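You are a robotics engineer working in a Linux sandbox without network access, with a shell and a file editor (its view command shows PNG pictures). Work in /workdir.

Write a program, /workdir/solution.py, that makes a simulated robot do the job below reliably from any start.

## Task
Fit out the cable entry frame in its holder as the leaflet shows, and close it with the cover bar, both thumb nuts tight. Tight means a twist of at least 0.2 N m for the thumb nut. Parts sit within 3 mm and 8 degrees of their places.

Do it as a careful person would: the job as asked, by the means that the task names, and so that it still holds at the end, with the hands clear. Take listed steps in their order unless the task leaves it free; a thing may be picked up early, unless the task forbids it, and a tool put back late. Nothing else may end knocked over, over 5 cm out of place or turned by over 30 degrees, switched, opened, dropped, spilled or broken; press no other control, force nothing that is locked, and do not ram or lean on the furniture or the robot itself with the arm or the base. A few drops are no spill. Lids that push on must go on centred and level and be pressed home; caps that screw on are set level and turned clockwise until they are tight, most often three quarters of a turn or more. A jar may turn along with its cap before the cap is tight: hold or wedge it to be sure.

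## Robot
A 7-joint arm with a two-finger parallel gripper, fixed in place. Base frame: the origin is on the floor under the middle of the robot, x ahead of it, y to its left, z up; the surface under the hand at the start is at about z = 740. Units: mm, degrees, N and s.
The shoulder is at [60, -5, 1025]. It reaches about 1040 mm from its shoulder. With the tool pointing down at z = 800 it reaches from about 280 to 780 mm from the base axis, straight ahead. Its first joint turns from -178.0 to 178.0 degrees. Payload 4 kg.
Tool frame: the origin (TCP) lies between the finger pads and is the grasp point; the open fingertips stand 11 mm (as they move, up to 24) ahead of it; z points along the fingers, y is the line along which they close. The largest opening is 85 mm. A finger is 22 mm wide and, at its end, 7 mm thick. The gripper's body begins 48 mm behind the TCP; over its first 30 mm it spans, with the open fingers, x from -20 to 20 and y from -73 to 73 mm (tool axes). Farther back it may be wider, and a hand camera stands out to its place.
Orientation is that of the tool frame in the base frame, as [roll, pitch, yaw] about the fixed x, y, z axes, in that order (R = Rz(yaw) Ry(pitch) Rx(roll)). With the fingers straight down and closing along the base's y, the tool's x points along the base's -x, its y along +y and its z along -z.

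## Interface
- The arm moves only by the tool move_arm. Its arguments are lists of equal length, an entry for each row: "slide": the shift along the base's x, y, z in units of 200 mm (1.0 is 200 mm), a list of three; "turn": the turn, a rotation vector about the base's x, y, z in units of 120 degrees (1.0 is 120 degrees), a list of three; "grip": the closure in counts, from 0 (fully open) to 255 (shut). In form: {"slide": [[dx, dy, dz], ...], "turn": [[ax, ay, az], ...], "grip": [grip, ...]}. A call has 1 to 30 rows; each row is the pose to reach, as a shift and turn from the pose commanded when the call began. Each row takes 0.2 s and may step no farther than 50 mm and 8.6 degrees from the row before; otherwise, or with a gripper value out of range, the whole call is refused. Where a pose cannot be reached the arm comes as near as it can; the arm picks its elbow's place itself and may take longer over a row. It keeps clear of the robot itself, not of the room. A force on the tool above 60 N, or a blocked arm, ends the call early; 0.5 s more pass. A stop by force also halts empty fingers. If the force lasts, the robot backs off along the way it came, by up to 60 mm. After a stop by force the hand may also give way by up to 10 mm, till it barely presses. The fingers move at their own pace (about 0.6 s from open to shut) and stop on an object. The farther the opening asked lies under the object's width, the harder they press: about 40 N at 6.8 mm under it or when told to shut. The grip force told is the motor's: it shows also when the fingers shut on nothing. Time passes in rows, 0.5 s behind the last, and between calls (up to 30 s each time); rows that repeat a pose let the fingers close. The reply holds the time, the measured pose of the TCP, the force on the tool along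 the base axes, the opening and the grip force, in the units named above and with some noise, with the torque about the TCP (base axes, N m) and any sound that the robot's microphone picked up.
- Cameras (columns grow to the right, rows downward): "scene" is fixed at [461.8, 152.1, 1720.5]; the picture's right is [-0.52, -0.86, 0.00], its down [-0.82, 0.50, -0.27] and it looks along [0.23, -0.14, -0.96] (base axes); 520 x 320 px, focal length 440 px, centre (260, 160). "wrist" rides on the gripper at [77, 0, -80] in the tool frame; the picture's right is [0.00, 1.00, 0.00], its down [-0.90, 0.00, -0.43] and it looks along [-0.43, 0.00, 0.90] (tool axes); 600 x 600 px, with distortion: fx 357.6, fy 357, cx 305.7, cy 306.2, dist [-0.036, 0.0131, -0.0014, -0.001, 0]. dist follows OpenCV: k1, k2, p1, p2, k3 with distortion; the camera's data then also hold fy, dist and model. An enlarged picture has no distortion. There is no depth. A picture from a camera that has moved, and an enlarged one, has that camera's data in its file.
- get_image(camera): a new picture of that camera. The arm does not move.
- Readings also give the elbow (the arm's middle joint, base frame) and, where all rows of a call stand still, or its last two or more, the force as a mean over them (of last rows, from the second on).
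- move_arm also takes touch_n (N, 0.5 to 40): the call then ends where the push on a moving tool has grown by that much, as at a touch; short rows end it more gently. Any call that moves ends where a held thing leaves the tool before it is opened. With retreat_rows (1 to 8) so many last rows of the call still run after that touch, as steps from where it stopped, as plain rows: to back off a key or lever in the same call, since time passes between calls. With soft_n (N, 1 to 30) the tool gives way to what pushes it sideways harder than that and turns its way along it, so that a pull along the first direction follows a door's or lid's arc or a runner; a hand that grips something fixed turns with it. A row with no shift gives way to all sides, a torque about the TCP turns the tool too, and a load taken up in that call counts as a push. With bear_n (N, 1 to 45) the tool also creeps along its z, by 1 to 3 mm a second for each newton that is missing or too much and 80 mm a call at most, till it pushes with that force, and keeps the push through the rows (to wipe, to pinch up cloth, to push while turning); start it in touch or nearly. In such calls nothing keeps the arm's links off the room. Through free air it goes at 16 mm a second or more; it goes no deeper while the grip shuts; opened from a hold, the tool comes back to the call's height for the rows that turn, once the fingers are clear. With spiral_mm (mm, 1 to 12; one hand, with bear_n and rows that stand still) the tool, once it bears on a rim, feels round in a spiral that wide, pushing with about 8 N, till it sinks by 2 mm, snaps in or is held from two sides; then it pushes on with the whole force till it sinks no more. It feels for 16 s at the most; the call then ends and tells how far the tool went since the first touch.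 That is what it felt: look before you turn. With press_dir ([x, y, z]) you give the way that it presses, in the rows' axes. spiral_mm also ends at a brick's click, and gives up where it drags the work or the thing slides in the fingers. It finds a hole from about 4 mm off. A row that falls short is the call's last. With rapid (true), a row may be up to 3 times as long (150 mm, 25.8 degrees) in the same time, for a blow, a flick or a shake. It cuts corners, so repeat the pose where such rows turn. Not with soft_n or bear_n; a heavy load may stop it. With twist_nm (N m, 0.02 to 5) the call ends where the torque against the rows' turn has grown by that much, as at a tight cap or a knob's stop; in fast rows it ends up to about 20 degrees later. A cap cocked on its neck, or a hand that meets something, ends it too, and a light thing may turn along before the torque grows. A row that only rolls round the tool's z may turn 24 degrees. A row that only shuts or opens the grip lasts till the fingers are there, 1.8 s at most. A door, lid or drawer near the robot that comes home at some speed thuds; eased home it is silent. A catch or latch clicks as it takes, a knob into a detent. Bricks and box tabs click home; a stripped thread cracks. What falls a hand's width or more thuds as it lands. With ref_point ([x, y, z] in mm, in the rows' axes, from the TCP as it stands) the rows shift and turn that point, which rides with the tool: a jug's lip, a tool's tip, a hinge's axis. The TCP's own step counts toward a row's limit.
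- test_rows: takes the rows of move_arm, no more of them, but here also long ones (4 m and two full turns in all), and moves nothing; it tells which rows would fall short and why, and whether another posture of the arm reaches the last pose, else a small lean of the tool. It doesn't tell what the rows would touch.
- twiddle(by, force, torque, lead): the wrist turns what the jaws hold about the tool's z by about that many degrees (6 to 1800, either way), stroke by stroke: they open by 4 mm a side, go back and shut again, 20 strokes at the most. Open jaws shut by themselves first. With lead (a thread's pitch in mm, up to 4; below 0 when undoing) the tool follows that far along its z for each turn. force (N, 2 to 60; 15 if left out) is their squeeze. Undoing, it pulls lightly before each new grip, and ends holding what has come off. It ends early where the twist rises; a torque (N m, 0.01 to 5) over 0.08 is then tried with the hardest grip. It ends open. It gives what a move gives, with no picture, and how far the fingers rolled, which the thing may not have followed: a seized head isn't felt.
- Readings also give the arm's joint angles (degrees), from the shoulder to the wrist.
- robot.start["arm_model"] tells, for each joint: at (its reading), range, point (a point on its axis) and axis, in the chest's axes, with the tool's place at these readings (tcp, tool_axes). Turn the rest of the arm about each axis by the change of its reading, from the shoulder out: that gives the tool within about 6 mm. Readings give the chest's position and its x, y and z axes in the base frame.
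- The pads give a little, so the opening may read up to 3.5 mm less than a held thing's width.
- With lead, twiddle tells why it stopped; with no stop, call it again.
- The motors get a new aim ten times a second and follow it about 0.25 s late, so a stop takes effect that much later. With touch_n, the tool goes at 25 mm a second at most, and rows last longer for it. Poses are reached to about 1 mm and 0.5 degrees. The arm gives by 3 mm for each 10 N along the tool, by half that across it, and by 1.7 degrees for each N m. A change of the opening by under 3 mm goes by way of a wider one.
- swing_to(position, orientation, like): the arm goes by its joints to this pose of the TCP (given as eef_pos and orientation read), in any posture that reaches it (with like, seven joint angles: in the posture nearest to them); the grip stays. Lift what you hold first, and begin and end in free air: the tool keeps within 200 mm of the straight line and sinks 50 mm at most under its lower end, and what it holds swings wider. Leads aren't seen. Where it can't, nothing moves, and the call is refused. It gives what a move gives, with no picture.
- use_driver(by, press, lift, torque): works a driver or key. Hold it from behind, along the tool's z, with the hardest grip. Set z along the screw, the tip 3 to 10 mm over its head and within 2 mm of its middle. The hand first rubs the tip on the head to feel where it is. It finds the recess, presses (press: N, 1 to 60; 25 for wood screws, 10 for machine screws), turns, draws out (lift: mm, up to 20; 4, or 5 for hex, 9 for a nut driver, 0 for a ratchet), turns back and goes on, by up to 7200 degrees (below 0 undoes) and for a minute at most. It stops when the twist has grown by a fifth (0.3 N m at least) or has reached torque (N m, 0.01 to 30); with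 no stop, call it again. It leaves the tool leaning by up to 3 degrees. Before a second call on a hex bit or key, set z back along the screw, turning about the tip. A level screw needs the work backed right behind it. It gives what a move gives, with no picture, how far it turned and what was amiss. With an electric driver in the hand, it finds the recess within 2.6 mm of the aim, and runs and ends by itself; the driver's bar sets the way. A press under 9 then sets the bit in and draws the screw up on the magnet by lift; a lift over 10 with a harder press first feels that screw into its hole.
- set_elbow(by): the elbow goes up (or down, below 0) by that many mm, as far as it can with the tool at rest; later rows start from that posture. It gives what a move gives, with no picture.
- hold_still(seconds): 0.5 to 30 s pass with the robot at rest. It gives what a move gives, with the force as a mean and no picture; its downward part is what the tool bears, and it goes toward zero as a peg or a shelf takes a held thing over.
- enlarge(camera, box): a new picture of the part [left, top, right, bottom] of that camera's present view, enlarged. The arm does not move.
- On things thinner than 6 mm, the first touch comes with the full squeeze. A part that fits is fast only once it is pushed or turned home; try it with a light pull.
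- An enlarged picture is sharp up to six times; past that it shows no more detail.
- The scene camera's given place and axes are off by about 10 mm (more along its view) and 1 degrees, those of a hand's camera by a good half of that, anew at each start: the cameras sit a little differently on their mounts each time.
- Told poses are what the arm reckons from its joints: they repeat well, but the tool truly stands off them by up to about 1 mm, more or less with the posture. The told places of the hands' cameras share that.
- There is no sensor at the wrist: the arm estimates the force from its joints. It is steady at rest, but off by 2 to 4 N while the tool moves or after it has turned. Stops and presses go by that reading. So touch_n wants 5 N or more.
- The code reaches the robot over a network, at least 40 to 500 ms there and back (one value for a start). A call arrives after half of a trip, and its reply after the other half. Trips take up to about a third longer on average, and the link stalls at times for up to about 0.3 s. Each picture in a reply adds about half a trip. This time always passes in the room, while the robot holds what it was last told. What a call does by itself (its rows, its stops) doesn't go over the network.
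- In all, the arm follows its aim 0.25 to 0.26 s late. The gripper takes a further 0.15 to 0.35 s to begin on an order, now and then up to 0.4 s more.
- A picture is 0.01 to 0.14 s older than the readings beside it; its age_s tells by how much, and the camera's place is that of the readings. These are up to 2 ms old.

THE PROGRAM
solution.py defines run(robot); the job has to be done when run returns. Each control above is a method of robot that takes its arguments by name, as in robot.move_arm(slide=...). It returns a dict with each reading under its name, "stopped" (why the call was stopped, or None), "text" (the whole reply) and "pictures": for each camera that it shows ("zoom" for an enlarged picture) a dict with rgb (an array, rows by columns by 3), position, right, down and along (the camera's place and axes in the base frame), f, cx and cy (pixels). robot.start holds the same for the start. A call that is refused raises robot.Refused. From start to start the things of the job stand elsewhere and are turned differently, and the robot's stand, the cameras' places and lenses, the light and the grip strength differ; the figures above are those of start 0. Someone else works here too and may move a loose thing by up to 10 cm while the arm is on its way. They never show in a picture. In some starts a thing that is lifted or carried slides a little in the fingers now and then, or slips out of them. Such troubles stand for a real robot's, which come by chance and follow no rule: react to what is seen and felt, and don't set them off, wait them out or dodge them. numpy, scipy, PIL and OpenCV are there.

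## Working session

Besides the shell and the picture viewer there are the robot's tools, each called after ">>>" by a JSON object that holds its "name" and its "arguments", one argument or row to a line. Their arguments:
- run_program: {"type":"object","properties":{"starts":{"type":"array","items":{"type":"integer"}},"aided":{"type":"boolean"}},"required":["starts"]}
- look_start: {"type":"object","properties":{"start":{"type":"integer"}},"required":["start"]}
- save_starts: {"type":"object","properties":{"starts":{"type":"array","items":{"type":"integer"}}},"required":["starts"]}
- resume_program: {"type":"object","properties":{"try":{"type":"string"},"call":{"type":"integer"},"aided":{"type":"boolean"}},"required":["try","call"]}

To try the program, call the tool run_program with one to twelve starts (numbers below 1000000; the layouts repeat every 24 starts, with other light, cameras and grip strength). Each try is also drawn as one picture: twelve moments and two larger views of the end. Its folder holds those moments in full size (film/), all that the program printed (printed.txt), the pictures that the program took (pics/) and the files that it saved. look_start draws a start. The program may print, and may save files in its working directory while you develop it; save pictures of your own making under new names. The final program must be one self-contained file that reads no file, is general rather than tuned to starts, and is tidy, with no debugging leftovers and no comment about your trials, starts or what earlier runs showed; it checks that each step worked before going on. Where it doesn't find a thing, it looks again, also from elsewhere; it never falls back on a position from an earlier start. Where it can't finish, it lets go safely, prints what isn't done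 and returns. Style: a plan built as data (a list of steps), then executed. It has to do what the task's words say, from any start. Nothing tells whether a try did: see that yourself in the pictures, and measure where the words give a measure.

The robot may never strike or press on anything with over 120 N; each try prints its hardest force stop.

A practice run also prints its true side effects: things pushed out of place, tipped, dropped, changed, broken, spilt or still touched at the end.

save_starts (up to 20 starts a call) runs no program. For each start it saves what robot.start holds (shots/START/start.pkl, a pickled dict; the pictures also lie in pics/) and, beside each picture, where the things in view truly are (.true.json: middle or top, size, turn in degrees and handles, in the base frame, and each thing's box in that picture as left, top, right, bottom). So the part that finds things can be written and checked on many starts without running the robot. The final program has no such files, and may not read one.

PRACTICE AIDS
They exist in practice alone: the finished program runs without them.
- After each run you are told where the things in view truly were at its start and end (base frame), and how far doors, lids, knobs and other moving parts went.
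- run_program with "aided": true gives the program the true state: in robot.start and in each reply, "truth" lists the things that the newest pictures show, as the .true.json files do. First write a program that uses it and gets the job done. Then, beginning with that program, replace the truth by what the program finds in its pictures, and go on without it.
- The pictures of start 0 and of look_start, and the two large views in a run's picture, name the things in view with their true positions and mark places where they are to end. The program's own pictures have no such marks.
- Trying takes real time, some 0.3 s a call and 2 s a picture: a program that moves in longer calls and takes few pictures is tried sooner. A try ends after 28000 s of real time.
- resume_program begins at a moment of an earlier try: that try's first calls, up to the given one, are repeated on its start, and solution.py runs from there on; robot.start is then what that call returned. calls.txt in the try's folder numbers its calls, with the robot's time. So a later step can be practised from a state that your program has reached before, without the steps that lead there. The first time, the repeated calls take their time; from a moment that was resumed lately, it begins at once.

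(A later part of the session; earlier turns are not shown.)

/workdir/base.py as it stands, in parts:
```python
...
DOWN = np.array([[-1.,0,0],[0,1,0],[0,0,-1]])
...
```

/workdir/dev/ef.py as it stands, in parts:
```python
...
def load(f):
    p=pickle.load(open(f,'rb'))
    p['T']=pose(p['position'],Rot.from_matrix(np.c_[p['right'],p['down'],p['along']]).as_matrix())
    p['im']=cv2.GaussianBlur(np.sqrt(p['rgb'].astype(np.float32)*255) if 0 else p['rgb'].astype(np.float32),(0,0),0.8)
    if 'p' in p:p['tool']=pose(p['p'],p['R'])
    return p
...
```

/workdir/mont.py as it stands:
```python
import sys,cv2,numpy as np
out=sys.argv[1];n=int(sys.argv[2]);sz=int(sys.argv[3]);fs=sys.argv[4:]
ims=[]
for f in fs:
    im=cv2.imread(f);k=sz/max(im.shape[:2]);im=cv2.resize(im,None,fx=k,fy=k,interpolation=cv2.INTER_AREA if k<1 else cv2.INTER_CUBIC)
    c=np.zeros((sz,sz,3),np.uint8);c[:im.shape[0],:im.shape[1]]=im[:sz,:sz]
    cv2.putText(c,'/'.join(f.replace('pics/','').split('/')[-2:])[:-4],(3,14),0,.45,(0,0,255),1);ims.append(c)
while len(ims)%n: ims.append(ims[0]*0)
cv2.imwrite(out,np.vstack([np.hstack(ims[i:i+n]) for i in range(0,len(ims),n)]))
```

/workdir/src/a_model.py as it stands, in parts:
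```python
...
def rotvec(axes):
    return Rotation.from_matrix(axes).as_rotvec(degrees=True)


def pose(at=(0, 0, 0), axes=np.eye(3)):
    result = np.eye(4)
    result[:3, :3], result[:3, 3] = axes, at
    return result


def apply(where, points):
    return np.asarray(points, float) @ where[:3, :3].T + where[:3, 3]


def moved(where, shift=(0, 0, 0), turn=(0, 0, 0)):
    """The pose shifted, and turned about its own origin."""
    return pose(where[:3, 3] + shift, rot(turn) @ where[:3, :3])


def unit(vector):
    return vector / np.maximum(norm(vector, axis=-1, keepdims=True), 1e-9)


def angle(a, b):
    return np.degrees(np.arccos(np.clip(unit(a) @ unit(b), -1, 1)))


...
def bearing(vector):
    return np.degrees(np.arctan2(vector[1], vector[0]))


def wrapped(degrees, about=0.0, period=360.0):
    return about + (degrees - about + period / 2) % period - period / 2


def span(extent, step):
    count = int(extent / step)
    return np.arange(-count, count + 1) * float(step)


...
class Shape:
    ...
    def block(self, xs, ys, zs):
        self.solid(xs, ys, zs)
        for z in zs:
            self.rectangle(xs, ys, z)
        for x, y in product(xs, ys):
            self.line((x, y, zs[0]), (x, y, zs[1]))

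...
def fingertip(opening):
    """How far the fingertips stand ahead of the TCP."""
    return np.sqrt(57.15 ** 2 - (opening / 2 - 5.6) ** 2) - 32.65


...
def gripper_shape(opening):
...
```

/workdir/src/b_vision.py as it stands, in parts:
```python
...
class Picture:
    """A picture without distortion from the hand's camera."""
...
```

View /workdir/start0/pics/000_scene.png

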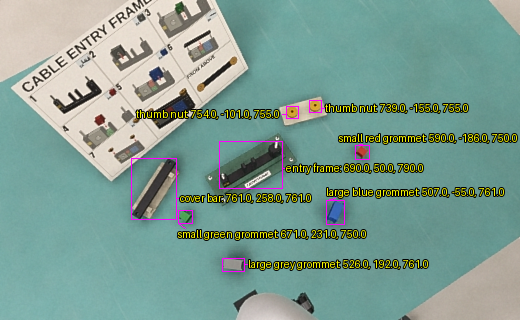

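```bash
cd /workdir && ls runs/009_start24 runs/007_start0 runs/008_start0 | tr '\n' ' '; python3 - <<'E'
import pickle,json
d=pickle.load(open('shots/4/start.pkl','rb'))
print(d.keys()); print(d['text']); print(d['arm_model'])
print({k:(v if k!='rgb' else v.shape) for k,v in d['pictures']['wrist'].items()})
d=pickle.load(open('runs/009_start24/top.pkl','rb'))
for t in d['truth']: print(t)
E
cat runs/008_start0/printed.txt | cut -c1-330 | tail -40; nproc
```

```text
runs/007_start0: bar_ab.pkl bar_ab.png bar_abz.pkl bar_abz.png bar_after.pkl bar_after.png bar_held.pkl bar_held.png bar_in.pkl bar_in.png bar_pre.pkl bar_pre.png blue_ab.pkl blue_ab.png blue_abz.pkl blue_abz.png blue_after.pkl blue_after.png blue_held.pkl blue_held.png blue_in.pkl blue_in.png blue_pre.pkl blue_pre.png calls.txt film film.png green_ab.pkl green_ab.png green_abz.pkl green_abz.png green_after.pkl green_after.png green_held.pkl green_held.png green_in.pkl green_in.png green_pre.pkl green_pre.png grey_ab.pkl grey_ab.png grey_abz.pkl grey_abz.png grey_after.pkl grey_after.png grey_held.pkl grey_held.png grey_in.pkl grey_in.png grey_pre.pkl grey_pre.png pics printed.txt red_ab.pkl red_ab.png red_abz.pkl red_abz.png red_after.pkl red_after.png red_held.pkl red_held.png red_in.pkl red_in.png red_pre.pkl red_pre.png solution.py  runs/008_start0: calls.txt film film.png n1_ab.pkl n1_ab.png n1_abz.pkl n1_abz.png n1_after.pkl n1_after.png n1_held.pkl n1_held.png n1_in.pkl n1_in.png n1_pre.pkl n1_pre.png n1_t0.pkl n1_t0.png n1_t1.pkl n1_t1.png n1_t2.pkl n1_t2.png n1_t3.pkl n1_t3.png n2_ab.pkl n2_ab.png n2_abz.pkl n2_abz.png n2_after.pkl n2_after.png n2_held.pkl n2_held.png n2_in.pkl n2_in.png n2_pre.pkl n2_pre.png n2_t0.pkl n2_t0.png pics printed.txt solution.py  runs/009_start24: c0.pkl c0.png c1.pkl c1.png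 c2.pkl c2.png c3.pkl c3.png calls.txt film film.png p0.pkl p0.png p1.pkl p1.png p2.pkl p2.png p3.pkl p3.png p4.pkl p4.png p5.pkl p5.png p6.pkl p6.png pics printed.txt solution.py top.pkl top.png dict_keys(['stopped', 'text', 'time', 'eef_pos', 'orientation', 'ft_force', 'torque', 'grip_width', 'gripper_force', 'joint angles', 'elbow', 'chest position', 'chest axes', 'pictures', 'arm_model'])
time: 0.0
eef_pos: [449.8, 51.7, 1037.1]
orientation: [-180.0, 0.0, -180.0]
ft_force: [0.0, 0.0, 0.0]
torque: [0.0, 0.0, 0.0]
grip_width: 85.2
gripper_force: 0.1
joint angles: [-35.7, 22.6, -60.9, 92.5, 20.2, 76.9, 152.0]
elbow: [182.1, -98.1, 1415.0]
chest position: [-0.1, 0.2, 1024.8]
chest axes: [[1.0, 0.0, 0.0], [0.0, 1.0, 0.0], [0.0, 0.0, 1.0]]
{'at': [-35.67, 22.57, -60.92, 92.46, 20.15, 76.9, 152.01], 'range': [[-175.0, 175.0], [-126.0, 126.0], [-175.0, 175.0], [2.0, 145.0], [-175.0, 175.0], [-117.0, 117.0], [-175.0, 175.0]], 'point': [[60.0, 0.0, -128.4], [56.9, -4.4, 0.0], [118.7, -56.6, 194.3], [182.0, -98.2, 390.7], [358.8, 2.7, 345.7], [449.8, 51.3, 321.8], [449.9, 51.5, 154.3]], 'axis': [[0.0, 0.0, 1.0], [0.5831, 0.8124, 0.0], [-0.3118, 0.2238, -0.9234], [-0.3723, 0.8654, 0.3354], [-0.86, -0.4576, 0.226], [-0.4698, 0.8828, -0.0002], [-0.0007, -0.0002, 1.0]], 'slides': [False, False, False, False, False, False, False], 'tcp': [450.0, 51.5, 12.3], 'tool_axes': [[-1.0, -0.0006, -0.0007], [-0.0006, 1.0, 0.0002], [0.0007, 0.0002, -1.0]]}
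{'position': array([ 374. ,   51.3, 1118.4]), 'right': array([-4.e-04,  1.e+00, -1.e-04]), 'down': array([9.021e-01, 4.000e-04, 4.316e-01]), 'along': array([ 4.316e-01,  1.000e-04, -9.021e-01]), 'f': 357.6, 'cx': 305.7, 'cy': 306.2, 'fy': 357.0, 'dist': array([-0.036 ,  0.0131, -0.0014, -0.001 ,  0.    ]), 'model': 'radial', 'age_s': 0.049, 'rgb': (600, 600, 3)}
{'name': 'large grey grommet', 'centre': [526.0, 192.0, 761.0], 'size': [42.0, 20.0, 42.0], 'yaw': -128.0, 'tilt': 0, 'foot_top_z': [740.0, 782.0]}
{'name': 'large blue grommet', 'centre': [507.0, -55.0, 761.0], 'size': [42.0, 20.0, 42.0], 'yaw': -56.0, 'tilt': 0, 'foot_top_z': [740.0, 782.0]}
{'name': 'small green grommet', 'centre': [671.0, 231.0, 750.0], 'size': [21.0, 20.0, 21.0], 'yaw': -65.0, 'tilt': 0, 'foot_top_z': [740.0, 761.0]}
{'name': 'small red grommet', 'centre': [590.0, -186.0, 750.0], 'size': [21.0, 20.0, 21.0], 'yaw': -72.0, 'tilt': 0, 'foot_top_z': [740.0, 761.0]}
{'name': 'cover bar', 'centre': [761.0, 258.0, 761.0], 'size': [148.0, 20.0, 11.0], 'yaw': -61.0, 'tilt': 0, 'foot_top_z': [756.0, 767.0]}
{'name': 'thumb nut', 'centre': [754.0, -101.0, 755.0], 'size': [26.0, 26.0, 15.0], 'yaw': -106.0, 'tilt': 0, 'foot_top_z': [748.0, 763.0]}
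{'name': 'thumb nut', 'centre': [739.0, -155.0, 755.0], 'size': [26.0, 26.0, 15.0], 'yaw': -106.0, 'tilt': 0, 'foot_top_z': [748.0, 763.0]}
{'name': 'entry frame', 'centre': [690.0, 50.0, 790.0], 'size': [148.0, 20.0, 84.0], 'yaw': -90.0, 'tilt': 0, 'foot_top_z': [748.0, 832.0]}
{'name': 'nut board', 'centre': [746.0, -128.0, 748.0], 'size': [104.0, 48.0, 17.0], 'yaw': -106.0, 'tilt': 0, 'foot_top_z': [740.0, 757.0]}
down 147.1 [753.1, -100.3, 775.5] [-180.0, -0.1, 89.9] F [1.6, -0.5, 1.4] T [0.24, 0.2, 0.16] w 45.6 0.0 []
shut 148.7 [753.1, -100.3, 775.8] [180.0, -0.1, 90.2] F [0.7, -0.3, 1.7] T [0.05, 0.06, 0.1] w 25.2 40.0 ['mean force: [0.9, -0.54, 1.66]']
[([753.0, -101.0, 861.0], -106.0, 0, [853.0, 868.0]), ([738.0, -155.0, 755.0], -105.0, 0, [748.0, 763.0])]
above 154.4 [689.4, 117.1, 863.4] [-179.8, 0.1, 90.2] F [-0.4, -0.6, -0.9] T [0.11, 0.0, -0.07] w 25.2 39.8 ['mean force: [-0.33, -0.37, -0.35]']
[([690.0, 116.0, 843.0], -106.0, 0, [836.0, 851.0]), ([738.0, -155.0, 755.0], -105.0, 0, [748.0, 763.0])]
in 159.5 [689.5, 116.9, 850.6] [-179.8, 0.2, 90.2] F [0.4, -1.3, 1.0] T [0.12, -0.04, 0.21] w 25.2 39.7 []
[([690.0, 116.0, 830.0], -106.0, 0, [823.0, 838.0]), ([738.0, -155.0, 755.0], -105.0, 0, [748.0, 763.0])]
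tw 183.1 [689.9, 117.0, 849.7] [179.8, 0.1, -89.9] F [-0.8, -0.1, 1.3] T [-0.09, -0.24, 0.03] w 38.4 0.0 ['mean force: [-0.87, 0.36, 0.49]', 'fingers rolled: 360.0', 'strokes: 3']
None [19.2, 56.0, 22.4, 55.0, -19.5, 72.3, -89.9] ['chest position', 'chest axes', 'fingers rolled', 'strokes', 'truth', 'pictures']
[([690.0, 116.0, 829.0], -106.0, 0, [822.0, 837.0]), ([738.0, -155.0, 755.0], -105.0, 0, [748.0, 763.0])]
tw 244.7 [689.3, 116.0, 847.3] [-179.8, 0.4, -169.7] F [0.3, 2.0, -1.2] T [-0.28, -0.15, -0.06] w 38.0 0.0 ['mean force: [0.48, 2.06, -1.34]', 'fingers rolled: 800.0', 'strokes: 5']
None [24.7, 57.6, 36.1, 56.8, -31.1, 73.5, -163.5] ['chest position', 'chest axes', 'fingers rolled', 'strokes', 'truth', 'pictures']
[([690.0, 116.0, 827.0], 175.0, 0, [820.0, 835.0]), ([738.0, -155.0, 755.0], -105.0, 0, [748.0, 763.0])]
tw 318.0 [688.4, 117.3, 845.1] [179.4, 0.1, -169.5] F [0.9, 1.3, -0.7] T [-0.21, -0.12, 0.0] w 38.4 0.0 ['mean force: [0.65, 1.21, -0.85]', 'fingers rolled: 900.0', 'strokes: 6']
None [24.0, 57.6, 34.9, 56.6, -30.9, 73.6, -163.4] ['chest position', 'chest axes', 'fingers rolled', 'strokes', 'truth', 'pictures']
[([690.0, 116.0, 825.0], -3.0, 0, [817.0, 832.0]), ([738.0, -155.0, 755.0], -105.0, 0, [748.0, 763.0])]
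tw 344.8 [689.6, 115.9, 845.0] [-179.7, 0.5, -60.9] F [0.3, 0.8, 1.4] T [-0.1, -0.02, 0.14] w 38.4 0.1 ['mean force: [0.11, 0.54, 1.54]', 'fingers rolled: 119.0', 'strokes: 3', 'stopped: the twist at the wrist rose to the torque asked for']
the twist at the wrist rose to the torque asked for [15.0, 55.2, 12.2, 55.8, -11.3, 69.8, -64.9] ['chest position', 'chest axes', 'fingers rolled', 'strokes', 'truth', 'pictures']
[([690.0, 116.0, 824.0], -135.0, 0, [817.0, 832.0]), ([738.0, -155.0, 755.0], -105.0, 0, [748.0, 763.0])]
up 351.8 [690.2, 115.6, 895.3] [-179.7, 0.2, 89.9] F [-1.1, 0.2, 0.1] T [-0.13, -0.26, 0.09] w 38.4 0.0 []
down 360.3 [739.7, -154.0, 775.8] [-179.7, 0.1, 89.8] F [-0.6, 2.1, 0.1] T [-0.28, -0.1, 0.13] w 45.2 0.1 []
shut 361.9 [739.6, -154.1, 775.7] [-179.7, 0.1, 89.8] F [-1.1, 2.7, 0.2] T [-0.36, 0.01, 0.19] w 25.2 39.3 ['mean force: [-1.02, 2.69, 0.05]']
[([690.0, 116.0, 824.0], -135.0, 0, [817.0, 832.0]), ([739.0, -155.0, 861.0], -105.0, 1, [853.0, 869.0])]
above 368.7 [690.6, -15.5, 863.4] [-179.8, 0.0, 89.8] F [1.2, 0.7, -0.3] T [-0.11, 0.25, 0.06] w 25.2 40.2 ['mean force: [0.58, 0.75, -0.78]']
[([690.0, 116.0, 824.0], -135.0, 0, [817.0, 832.0]), ([690.0, -13.0, 843.0], -105.0, 4, [835.0, 852.0])]
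in 373.4 [690.6, -14.6, 860.0] [-179.8, 0.0, 89.8] F [-1.4, -0.9, 0.0] T [0.09, -0.12, -0.17] w 25.2 40.7 ['stopped in row 7: the force on']
[([690.0, 116.0, 824.0], -135.0, 0, [817.0, 832.0]), ([691.0, -12.0, 840.0], -105.0, 4, [831.0, 849.0])]
tw 399.1 [691.2, -13.5, 856.7] [-180.0, 0.3, -0.2] F [-0.4, -0.3, 1.7] T [0.15, -0.18, -0.09] w 0.0 32.0 ['mean force: [-0.27, -0.3, 1.79]', 'heard: thud', 'fingers rolled: 270.0', 'strokes: 2', 'stopped: the grip shut on nothing']
the grip shut on nothing [-0.7, 53.4, 1.5, 56.9, -1.3, 70.0, 1.9] ['chest position', 'chest axes', 'heard', 'fingers rolled', 'strokes', 'truth', 'pictures']
[([690.0, 116.0, 824.0], -135.0, 0, [817.0, 832.0]), ([2016.0, -2029.0, 13.0], -54.0, 90, [-4.0, 30.0])]
up 404.6 [691.2, -13.6, 905.9] [179.9, 0.1, 90.1] F [-1.0, -0.1, -0.6] T [-0.03, -0.06, -0.02] w 38.8 0.1 []
2
```

View /workdir/runs/009_start24/top.png

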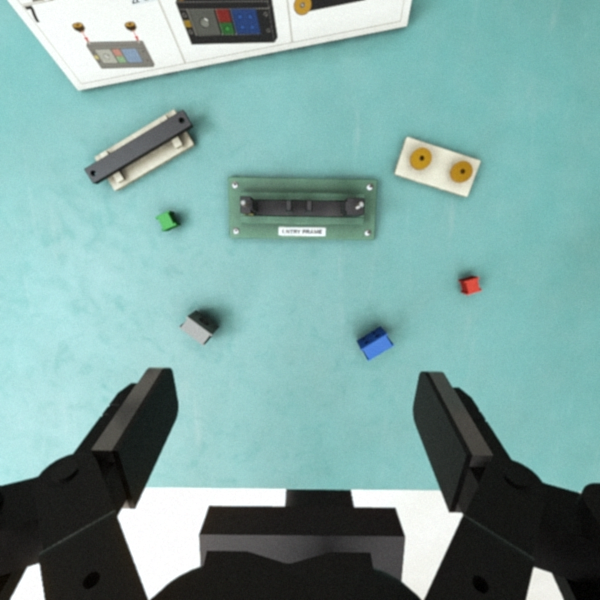

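```bash
cd /workdir && R=runs/007_start0; N=runs/008_start0; python3 mont.py pics/m1.png 5 300 $R/grey_pre.png $R/grey_held.png $R/grey_abz.png $R/grey_in.png $R/grey_after.png $R/green_pre.png $R/green_held.png $R/green_abz.png $R/green_in.png $R/green_after.png $R/bar_pre.png $R/bar_held.png $R/bar_abz.png $R/bar_in.png $R/bar_after.png $N/n1_pre.png $N/n1_held.png $N/n1_abz.png $N/n1_in.png $N/n1_t3.png; cat runs/007_start0/solution.py | tail -40; cut -c1-200 runs/007_start0/printed.txt | head -40
```

```text
        return s.last
    def snap(s,name,box=None):
        if box is None:
            r=s.r.get_image(camera='wrist'); pic=r['pictures']['wrist']
        else:
            r=s.r.enlarge(camera='wrist',box=box); pic=r['pictures']['zoom']
        pic=dict(pic); 
        s.last=s.r.hold_still(seconds=0.5)
        pic['p']=s.p; pic['R']=s.R; pic['w']=s.last['grip_width']; pic['truth']=r.get('truth'); pic['q']=s.last['joint angles']
        pickle.dump(pic,open(name+'.pkl','wb')); cv2.imwrite(name+'.png',pic['rgb'][...,::-1])
        return r
    def say(s,t):
        r=s.last
        ex=[l for l in r['text'].split('\n') if l.split(':')[0] not in ('time','eef_pos','orientation','ft_force','torque','grip_width','gripper_force','joint angles','elbow','chest position','chest axes',"joints allow a turn about the tool's z of")]
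        print(t,r['time'],r['eef_pos'],r['orientation'],'F',r['ft_force'],'T',r['torque'],'w',r['grip_width'],r['gripper_force'],r['stopped'],ex)
def run(robot):
    a=Arm(robot)
    T={t['name']:t for t in robot.start['truth']}
    off=np.array([-.3,.9,0])
    for n,bx,z0,tip in [('large grey grommet',-39.1,763,10),('small green grommet',-4,763,4),('small red grommet',-4,784,4),('large blue grommet',31.1,763,10),('cover bar',0,805,-1)]:
        t=T[n];c=np.array(t['centre'])+off;k=n.split()[1];foot=t['foot_top_z'][0]
        R=down(t['yaw'])
        if k=='bar': R=R@Rot.from_euler('x',-6,degrees=True).as_matrix(); print(R)
        g=np.array([c[0],c[1],foot+tip])-R[:,2]*23.5
        a.go(g-R[:,2]*110-[20*(k=='bar'),0,0],R,grip=130); a.say('over')
        a.go(g-R[:,2]*50,hold=1); a.snap(k+'_pre',[185,190,425,430])
        a.go(g,touch_n=10,step=5); a.say('down')
        a.go(grip=255,hold=2); a.say('shut')
        a.go(g+[-20*(k=='bar'),0,60],hold=1); a.snap(k+'_held',[185,260,425,500] if k!='bar' else [0,0,600,600])
        top=805 if k!='bar' else 832
        a.go([a.cp[0]-20*(k=='bar'),a.cp[1],880])
        q=np.array([690,50-bx,0])+off
        a.go(q+[0,0,880],down(-90))
        a.go(q+[0,0,top+4+tip+23.5],hold=2); a.say('above')
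        a.snap(k+'_abz',[185,260,425,500]); a.snap(k+'_ab',[55,60,555,560])
        a.go(q+[0,0,z0-3+tip+23.5],touch_n=8,step=3); a.say('in'); print('want',z0+tip+23.5)
        a.snap(k+'_in',[55,60,555,560]); a.say('rest')
        a.go(grip=165,hold=2); a.say('open')
        a.go(q+[0,0,880],hold=1); a.say('up')
        r=a.snap(k+'_after',[55,60,555,560]); print([x for x in r['truth'] if x['name']==n])
over 4.0 [525.4, 193.2, 882.8] [179.9, 0.1, 51.9] F [-2.4, -1.2, 3.6] T [0.2, -0.3, 0.2] w 42.0 0.0 None []
down 9.1 [526.1, 193.5, 773.3] [-180.0, 0.1, 51.9] F [-0.5, -0.8, -0.9] T [0.06, -0.05, -0.11] w 42.0 0.1 None []
shut 10.7 [525.6, 193.4, 773.5] [-180.0, 0.1, 51.9] F [-0.3, -1.0, -1.6] T [0.05, -0.13, 0.04] w 20.0 39.9 None ['mean force: [-0.4, -0.86, -1.19]']
above 18.6 [689.6, 90.4, 842.4] [-179.9, 0.0, 89.9] F [0.6, -0.1, -1.2] T [-0.25, 0.08, -0.16] w 20.0 39.6 None ['mean force: [0.25, -0.13, -1.68]']
in 25.3 [689.5, 90.3, 802.2] [-179.9, 0.2, 89.8] F [-0.8, -1.1, -0.7] T [0.3, -0.23, 0.02] w 20.0 39.7 stopped in row 17: the force on the tool changed by as much as was asked; the commanded pose now 
want 796.5
rest 26.6 [689.6, 90.3, 802.2] [-179.9, 0.2, 89.8] F [-0.9, -1.3, -0.5] T [0.39, -0.25, 0.0] w 20.0 39.5 None ['mean force: [-0.94, -1.28, -0.39]']
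open 28.2 [689.6, 90.3, 802.2] [-179.9, 0.2, 89.8] F [-0.7, -1.1, -0.9] T [0.32, -0.19, 0.01] w 29.6 0.2 None ['mean force: [-0.68, -1.23, -0.61]']
up 29.4 [689.6, 90.4, 880.1] [180.0, 0.2, 89.8] F [-0.8, 1.0, -0.3] T [-0.06, -0.03, -0.14] w 29.6 0.0 None []
[{'name': 'large grey grommet', 'centre': [690.0, 89.0, 785.0], 'size': [42.0, 20.0, 42.0], 'yaw': -90.0, 'tilt': 0, 'foot_top_z': [764.0, 806.0]}]
over 32.4 [671.3, 232.6, 877.8] [179.9, -0.1, 115.1] F [-0.6, 0.4, 0.0] T [0.11, -0.14, 0.06] w 41.6 0.0 None []
down 37.5 [671.1, 231.6, 767.0] [180.0, -0.1, 115.0] F [-1.1, -1.9, 0.9] T [0.33, -0.04, 0.22] w 41.6 0.0 None []
shut 39.1 [671.1, 231.7, 767.3] [180.0, -0.1, 115.0] F [0.4, -1.1, 0.1] T [0.21, 0.2, 0.1] w 20.0 39.8 None ['mean force: [0.09, -1.35, 0.29]']
above 45.7 [690.0, 54.7, 836.4] [179.9, -0.2, 90.0] F [-0.5, -0.6, 2.1] T [0.19, 0.02, 0.3] w 20.0 39.6 None ['mean force: [-0.38, -0.84, 1.82]']
in 52.4 [690.1, 54.6, 790.8] [179.9, -0.1, 90.0] F [-0.1, -0.8, 4.6] T [-0.01, 0.32, -0.18] w 20.0 39.7 None []
want 790.5
rest 53.6 [690.2, 54.6, 790.8] [179.9, -0.1, 90.0] F [0.1, -0.9, 4.4] T [0.01, 0.29, -0.12] w 20.0 39.7 None ['mean force: [0.08, -0.91, 4.46]']
open 55.5 [690.0, 54.6, 790.8] [179.9, -0.2, 90.0] F [1.5, -0.5, -0.7] T [0.04, 0.21, -0.06] w 30.4 0.1 None ['mean force: [1.52, -0.42, -0.29]']
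up 56.9 [690.0, 54.3, 880.7] [179.9, -0.2, 90.0] F [0.2, -0.7, -1.1] T [0.0, 0.0, -0.12] w 30.4 0.1 None []
[{'name': 'small green grommet', 'centre': [690.0, 54.0, 774.0], 'size': [21.0, 20.0, 21.0], 'yaw': -90.0, 'tilt': 0, 'foot_top_z': [764.0, 785.0]}]
over 60.2 [590.0, -184.6, 877.9] [179.5, -0.4, 108.3] F [-0.4, -1.1, -2.0] T [0.09, -0.18, -0.22] w 42.4 0.1 None []
down 65.4 [589.6, -185.1, 766.7] [179.8, -0.3, 108.1] F [0.0, -1.1, 3.1] T [0.07, 0.03, 0.14] w 42.4 0.1 None []
shut 67.2 [589.6, -185.0, 767.5] [179.8, -0.3, 108.1] F [-1.5, -1.9, 2.4] T [0.2, -0.33, 0.09] w 20.0 39.6 None ['mean force: [-1.22, -1.56, 2.57]']
above 74.5 [689.9, 54.9, 836.4] [179.8, -0.3, 90.3] F [0.3, -0.5, 1.6] T [0.04, -0.03, 0.11] w 20.0 39.6 None ['mean force: [0.08, -0.59, 1.36]']
in 80.1 [690.5, 54.8, 812.1] [179.8, -0.3, 90.3] F [-0.5, -2.4, 1.7] T [0.41, 0.06, -0.02] w 20.0 39.8 stopped in row 10: the force on the tool changed by as much as was asked; the commanded pose now 
want 811.5
rest 81.4 [690.5, 54.8, 812.1] [179.8, -0.3, 90.3] F [-0.6, -2.4, 1.4] T [0.39, 0.01, -0.02] w 20.0 39.9 None ['mean force: [-0.53, -2.41, 1.43]']
open 83.1 [690.5, 54.8, 812.1] [179.8, -0.3, 90.3] F [-0.6, -2.0, 1.4] T [0.31, 0.0, -0.09] w 30.4 0.0 None ['mean force: [-0.66, -2.3, 1.38]']
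up 84.3 [688.9, 54.8, 880.8] [179.8, -0.3, 90.3] F [1.6, 0.1, -0.5] T [0.16, 0.25, -0.01] w 30.4 0.0 None []
[{'name': 'small red grommet', 'centre': [691.0, 53.0, 795.0], 'size': [21.0, 20.0, 21.0], 'yaw': -90.0, 'tilt': 0, 'foot_top_z': [785.0, 806.0]}]
over 87.5 [505.5, -55.0, 883.3] [180.0, 0.2, 123.9] F [-0.5, -0.2, -0.1] T [0.08, -0.03, -0.09] w 42.4 0.1 None []
down 92.6 [506.5, -54.4, 772.7] [-179.8, 0.2, 124.0] F [-0.2, -0.8, -0.8] T [0.23, 0.05, -0.16] w 42.4 0.0 None []
shut 94.6 [506.7, -54.4, 773.2] [-179.8, 0.2, 124.0] F [0.3, -1.3, -1.9] T [0.21, 0.14, -0.26] w 20.0 40.1 None ['mean force: [-0.03, -1.18, -1.49]']
above 101.1 [688.8, 19.5, 842.1] [-180.0, 0.1, 89.7] F [0.2, -1.6, -0.8] T [0.22, 0.1, -0.22] w 20.0 40.1 None ['mean force: [-0.04, -1.62, -2.32]']
in 108.1 [689.3, 19.9, 797.4] [-180.0, 0.1, 89.8] F [-2.3, -0.8, 1.1] T [0.08, -0.34, 0.14] w 20.0 40.4 stopped in row 17: the force on the tool changed by as much as was asked; the commanded pose now
want 796.5
rest 109.4 [689.3, 19.9, 797.4] [-180.0, 0.1, 89.8] F [-2.0, -1.0, 0.7] T [0.04, -0.28, 0.17] w 20.0 39.6 None ['mean force: [-2.06, -1.02, 0.82]']
open 111.0 [689.3, 19.9, 797.4] [-180.0, 0.1, 89.8] F [-2.1, -0.8, 0.4] T [0.08, -0.28, 0.14] w 29.6 0.1 None ['mean force: [-1.98, -0.88, 0.54]']
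up 112.4 [689.6, 20.0, 880.2] [-180.0, 0.1, 89.8] F [-1.3, -0.4, -1.1] T [0.12, -0.18, 0.15] w 29.6 0.1 None []
[{'name': 'large blue grommet', 'centre': [690.0, 19.0, 785.0], 'size': [42.0, 20.0, 42.0], 'yaw': -90.0, 'tilt': 0, 'foot_top_z': [764.0, 806.0]}]
```

View /workdir/pics/m1.png

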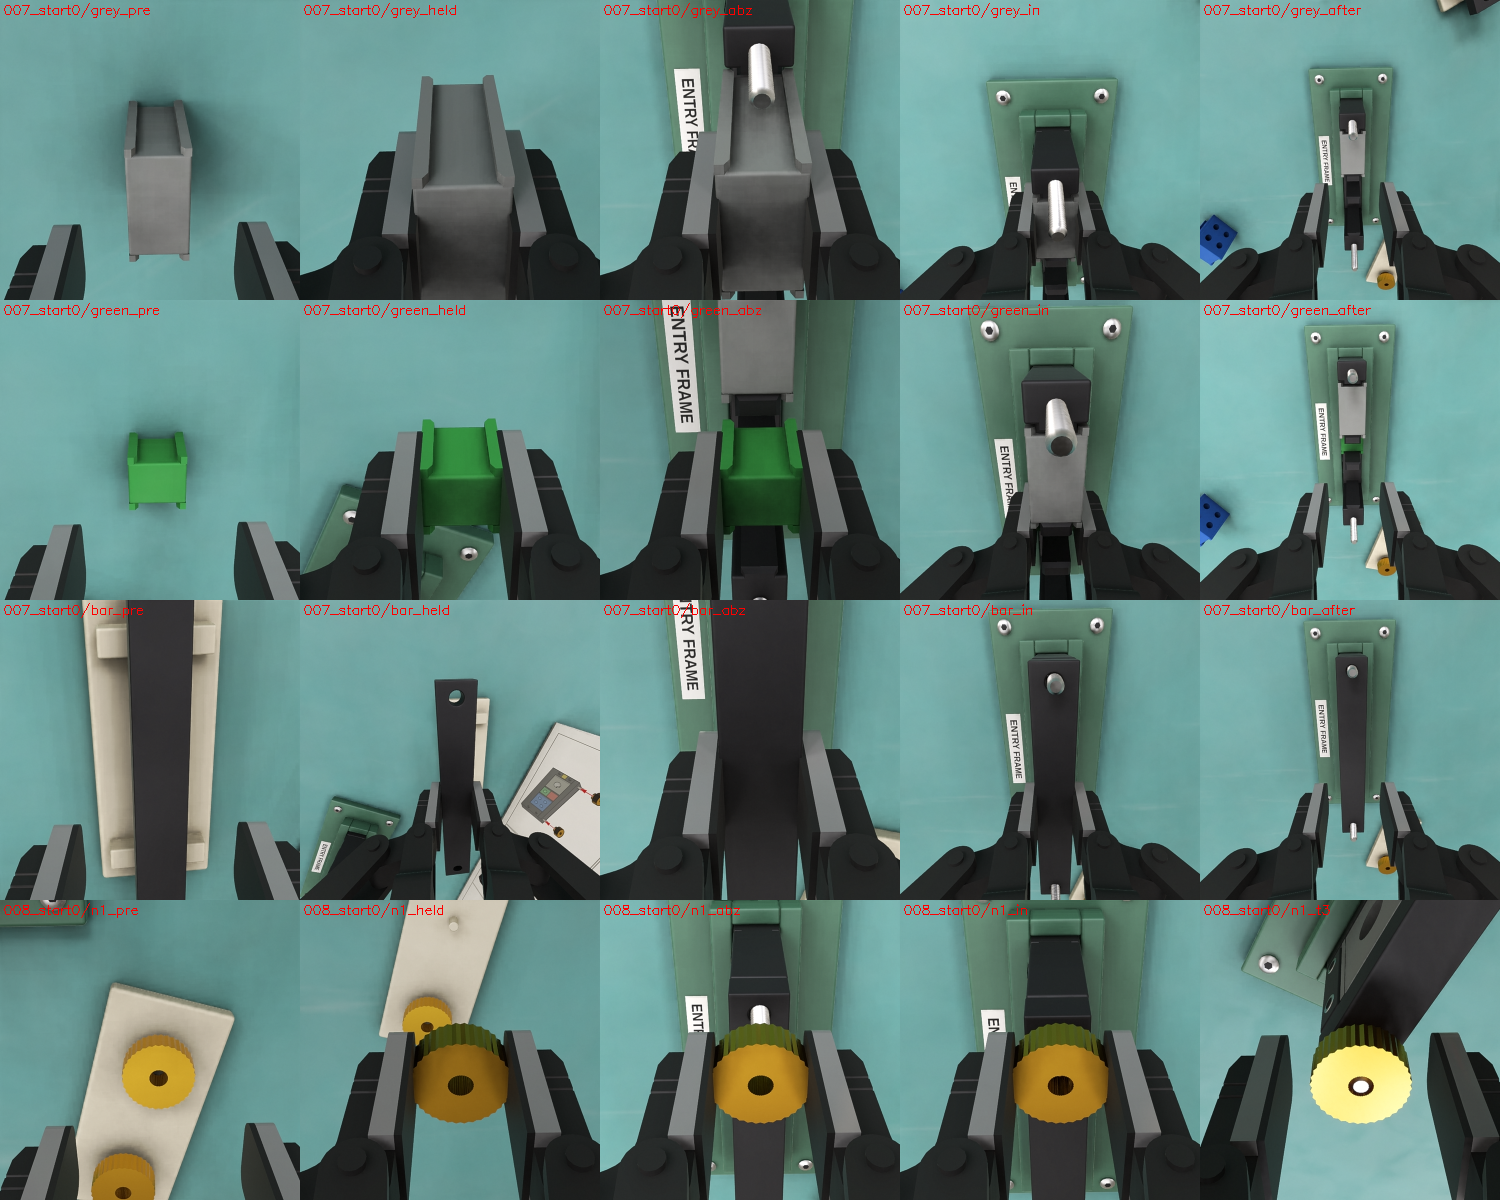

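```bash
cd /workdir && grep -m2 "stopped in row" runs/007_start0/printed.txt | cut -c100-700; python3 - <<'E'
import pickle,numpy as np
for n in('top','p0','p4'):
    d=pickle.load(open(f'/workdir/runs/009_start24/{n}.pkl','rb'));print(n,d['f'],d['cx'],d['cy'],d['R'].T@d['along'],d['rgb'].shape,d['q'])
E
cat > src/c_hand.py <<'E'


# ---------------------------------------------------------------- the hand

SHOULDER = np.array([60.0, -5.0, 1025.0])
WRIST = np.array([0.0, 0.0, -309.5])  # in the tool's frame
REACH = (280, 720)                    # from the shoulder to the wrist
PITCHES = (-32, 58)                   # beyond these, the camera or the wrist meets the table
FULLY_OPEN = 85.0


class Setback(Exception):
    """Something went wrong that another attempt may mend."""


def attitude(heading, pitch=0.0, roll=0.0):
    """The tool's axes. Pitch is about the line along which the fingers close and raises the camera."""
    return Rotation.from_euler("ZXY", [heading, roll, pitch], degrees=True).as_matrix() @ DOWN


def angles(axes):
    """The heading, pitch and roll of the tool's axes."""
    level = axes[:3, :3] @ DOWN
    return np.array([bearing(level[:, 1]) - 90, bearing((level[2, 2], -level[2, 0])),
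                     90 - angle(level[:, 1], Z)])


def easy_heading(point):
    """The heading at which the last joint is in the middle of its range."""
    return bearing(point - SHOULDER) - 180


def stretch(tool):
    return norm(apply(tool, WRIST) - SHOULDER)


def at_level(tool, z):
    """The tool's pose at that height, drawn in as far as the arm's reach needs."""
    tool = moved(tool, (z - tool[2, 3]) * Z)
    inward = unit((SHOULDER - apply(tool, WRIST)) * (1, 1, 0))
    return moved(tool, inward * 1.1 * max(0, stretch(tool) - REACH[1]))


def hand_points(opening):
    """Points on the outside of the gripper and its camera."""
    shape = gripper_shape(opening)
    shape.block((40, 100), (-25, 25), (-110, -62))
    return shape.points


def camera_pose(data):
    axes = np.c_[data["right"], data["down"], data["along"]]
    return pose(data["position"], Rotation.from_matrix(axes).as_matrix())


class Hand:
    """The arm, the gripper and the camera on it."""

    def __init__(self, robot):
        self.robot, self.reading = robot, robot.start
        self.aim, self.grip = self.tool, 0  # as last commanded
        self.lens = robot.start["pictures"]["wrist"]
        self.mount = self.told_mount = inv(self.tool) @ camera_pose(self.lens)

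    @property
    def tool(self):
        axes = Rotation.from_euler("xyz", self.reading["orientation"], degrees=True).as_matrix()
        return pose(self.reading["eef_pos"], axes)

    @property
    def opening(self):
        return self.reading["grip_width"]

    def _follow(self, path, **options):
        reply = self.reading = self.robot.move_arm(
            slide=[((row[:3, 3] - self.aim[:3, 3]) / 200).tolist() for row in path],
            turn=[(rotvec(row[:3, :3] @ self.aim[:3, :3].T) / 120).tolist() for row in path],
            grip=[self.grip] * len(path), **options)
        end, tool = path[-1], self.tool
        shift, turn = tool[:3, 3] - end[:3, 3], rotvec(tool[:3, :3] @ end[:3, :3].T)
        arrived = not reply["stopped"] and "out of reach" not in reply["text"] and norm(shift) < 10
        self.aim = moved(end, 0.25 * shift, 0.25 * turn) if arrived else tool
        return arrived

    def move(self, target, opening=None, pace=40, **options):
        """Goes straight there at so many mm a row. Tells whether nothing stopped it."""
        if opening is not None:
            self.grip = int(round(255 * np.clip(1 - opening / FULLY_OPEN, 0, 1)))
        start, end = self.aim[:3, 3], target[:3, 3]
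        first, last = angles(self.aim), angles(target)
        first[0] = wrapped(first[0], easy_heading(start) + self.reading["joint angles"][6])
        slight = abs(wrapped(last[0] - first[0])) < 20
        last[0] = wrapped(last[0], first[0] if slight else easy_heading(end))
        rows = 1 + int(max(norm(end - start) / pace, np.abs(last - first).sum() / 8))
        path = [pose(start + share * (end - start), attitude(*first + share * (last - first)))
                for share in np.arange(1, rows + 1) / rows]
        legs = (path[i:i + 28] for i in range(0, rows, 28))
        return all(self._follow(leg + leg[-1:] * 2, **options) for leg in legs)

    def go(self, target, opening=None, pace=40):
        if not self.move(target, opening, pace):
            raise Setback("the arm was stopped on its way")

    def feel(self, target, force=8):
        """Goes slowly towards the target until it touches something. Gives the way that is left."""
        self.move(target, pace=3, touch_n=force)
        return norm(self.tool[:3, 3] - target[:3, 3])

    def set_opening(self, opening):
        self.move(self.aim, opening)

    def look(self, centre=None, radius=None):
        """A picture of all that the camera sees, or an enlarged one of a ball in the room."""
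        size = np.array(self.lens["rgb"].shape[1::-1])
        corner, sides = np.zeros(2), size
        if centre is not None:
            local = apply(inv(self.tool @ self.mount), centre)
            scale = self.lens["f"] / max(local[2], 30)
            sides = np.full(2, int(np.clip(2 * radius * scale, size.max() / 6, size.min())))
            middle = local[:2] * scale + (self.lens["cx"], self.lens["cy"])
            corner = np.clip(middle - sides / 2, 0, size - sides).astype(int)
        box = [int(value) for value in (*corner, *(corner + sides))]
        data = self.robot.enlarge(camera="wrist", box=box)["pictures"]["zoom"]
        axes = camera_pose(data)[:3, :3] @ self.told_mount[:3, :3].T
        return Picture(data, pose(self.tool[:3, 3], axes), self.mount, self.opening)

    def screw(self, torque, lead):
        """Turns what is between the fingers clockwise for a while. Gives the reason for a stop."""
        self.reading = self.robot.twiddle(by=900, torque=torque, lead=lead)
        self.aim = self.tool
        self.grip = int(255 * max(0, 1 - self.opening / FULLY_OPEN))
        return self.reading["stopped"] or ""
E
cat > src/d_grasp.py <<'E'


# ---------------------------------------------------------------- grasps

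LEAN_AT_FRAME = 14  # the most that the hand may lean as it puts a part in
FINGER_ROOM = 10    # by how much the fingers open wider than a part


@dataclass
class Grasp:
    tool: np.ndarray
    width: float


def righting(part, held):
    """The pitch and roll of the tool at which the part, held with these axes, stands upright."""
    options = []
    for side in (1,) if part.round else SIDES:
        up = DOWN @ held[:3, 2] * side
        roll = 90 - angle(up, Y)
        pitch = wrapped(bearing((up[2], -up[0])), np.mean(PITCHES)) if abs(roll) < 60 else 0.0
        options.append((pitch, roll))
    return min(options, key=lambda option: abs(option[0] - np.mean(PITCHES)))


def goes_in(part, held):
    """Whether the part, held with these axes, can be put in without a new grasp."""
    lengthwise = part.round or abs(held[1, 1]) > 0.9
    return lengthwise and norm(righting(part, held)) <= LEAN_AT_FRAME


def awkwardness(part, held):
    """A cost for the leaning or the new grasps that a part held with these axes will need."""
    pitch, roll = righting(part, held)
    if goes_in(part, held):
        return np.hypot(pitch, roll)
    return 30 + abs(pitch - np.clip(pitch, *PITCHES)) + abs(roll)


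def approaches(part, where):
    """The tool axes at which the fingers can close on the part, each with its cost and width."""
    if part.round:
        turns = [rot(turn * Z) for turn in range(0, 360, 15)]
    else:
        turns = Rotation.create_group("O").as_matrix()
    found = []
    for turn in turns:
        width = np.abs(turn[:, 1]) @ part.size
        heading, square, roll = angles(where[:3, :3] @ turn @ DOWN)
        twist = abs(wrapped(heading - easy_heading(where[:3, 3])))
        if width > 60 or abs(roll) > 46 or twist > 155 or (abs(square) > 46 and not part.round):
            continue
        pitches = {*np.clip(square + span(24, 6), *PITCHES), *np.linspace(*PITCHES, 4)}
        for pitch, skew in product(pitches, span(24, 4)):
            cost = awkwardness(part, attitude(heading, pitch, roll).T @ where[:3, :3])
            cost += 1.5 * abs(skew) + 0.05 * (abs(pitch) + 4 * abs(roll + skew)) + 0.01 * twist
            found.append((cost, (heading, pitch, roll + skew), width))
    return sorted(found)


def choose_grasp(part, where, table_z, crowding):
    """The grasp within reach that is least awkward and keeps the hand clearest of other things."""
    middle = where[:3, 3]
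    floor = max(table_z, apply(where, part.shape.points)[:, 2].min() - part.room_below)
    best, least = None, np.inf
    for cost, bearings, width in approaches(part, where):
        if cost >= least:
            break
        axes = attitude(*bearings)
        tool = pose(middle + axes[:, 2] * (part.grip_depth - fingertip(width)), axes)
        if not REACH[0] < stretch(tool) < REACH[1]:
            continue
        points = apply(tool, hand_points(width + FINGER_ROOM))
        rise = max(0, floor + 2 - points[:, 2].min())
        for extra in (0, 0.4 * part.grip_depth, 0.8 * part.grip_depth):
            total = cost + 1.5 * (rise + extra) + 15 * crowding(points + (rise + extra) * Z)
            if total < least:
                best, least = Grasp(moved(tool, (rise + extra) * Z), width), total
    if best is None:
        raise Setback(f"the {part.name} is out of reach")
    return best
E
```

```text
9.7 stopped in row 17: the force on the tool changed by as much as was asked; the commanded pose now lies on the row's line, as far along as the tool got ["stopped in row 17: the force on the tool changed by as much as was asked; the commanded pose now lies on the row's line, as far along as the tool got"]
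9.8 stopped in row 10: the force on the tool changed by as much as was asked; the commanded pose now lies on the row's line, as far along as the tool got ["stopped in row 10: the force on the tool changed by as much as was asked; the commanded pose now lies on the row's line, as far along as the tool got"]
top 347.6 304.5 304.6 [-0.42987991  0.0009468   0.90282026] (600, 600, 3) [19.9, 21.9, 22.8, 66.7, -8.5, 79.0, 0.8]
p0 1065.1 301.5 408.6 [-0.42971027  0.0013731   0.9029093 ] (600, 600, 3) [26.9, 34.9, 7.5, 88.9, -5.1, 56.2, 34.1]
p4 554.0 300.3 372.7 [-0.4304627   0.00110191  0.90263416] (600, 600, 3) [18.0, 60.2, -7.5, 38.5, 7.0, 71.9, 96.3]
```

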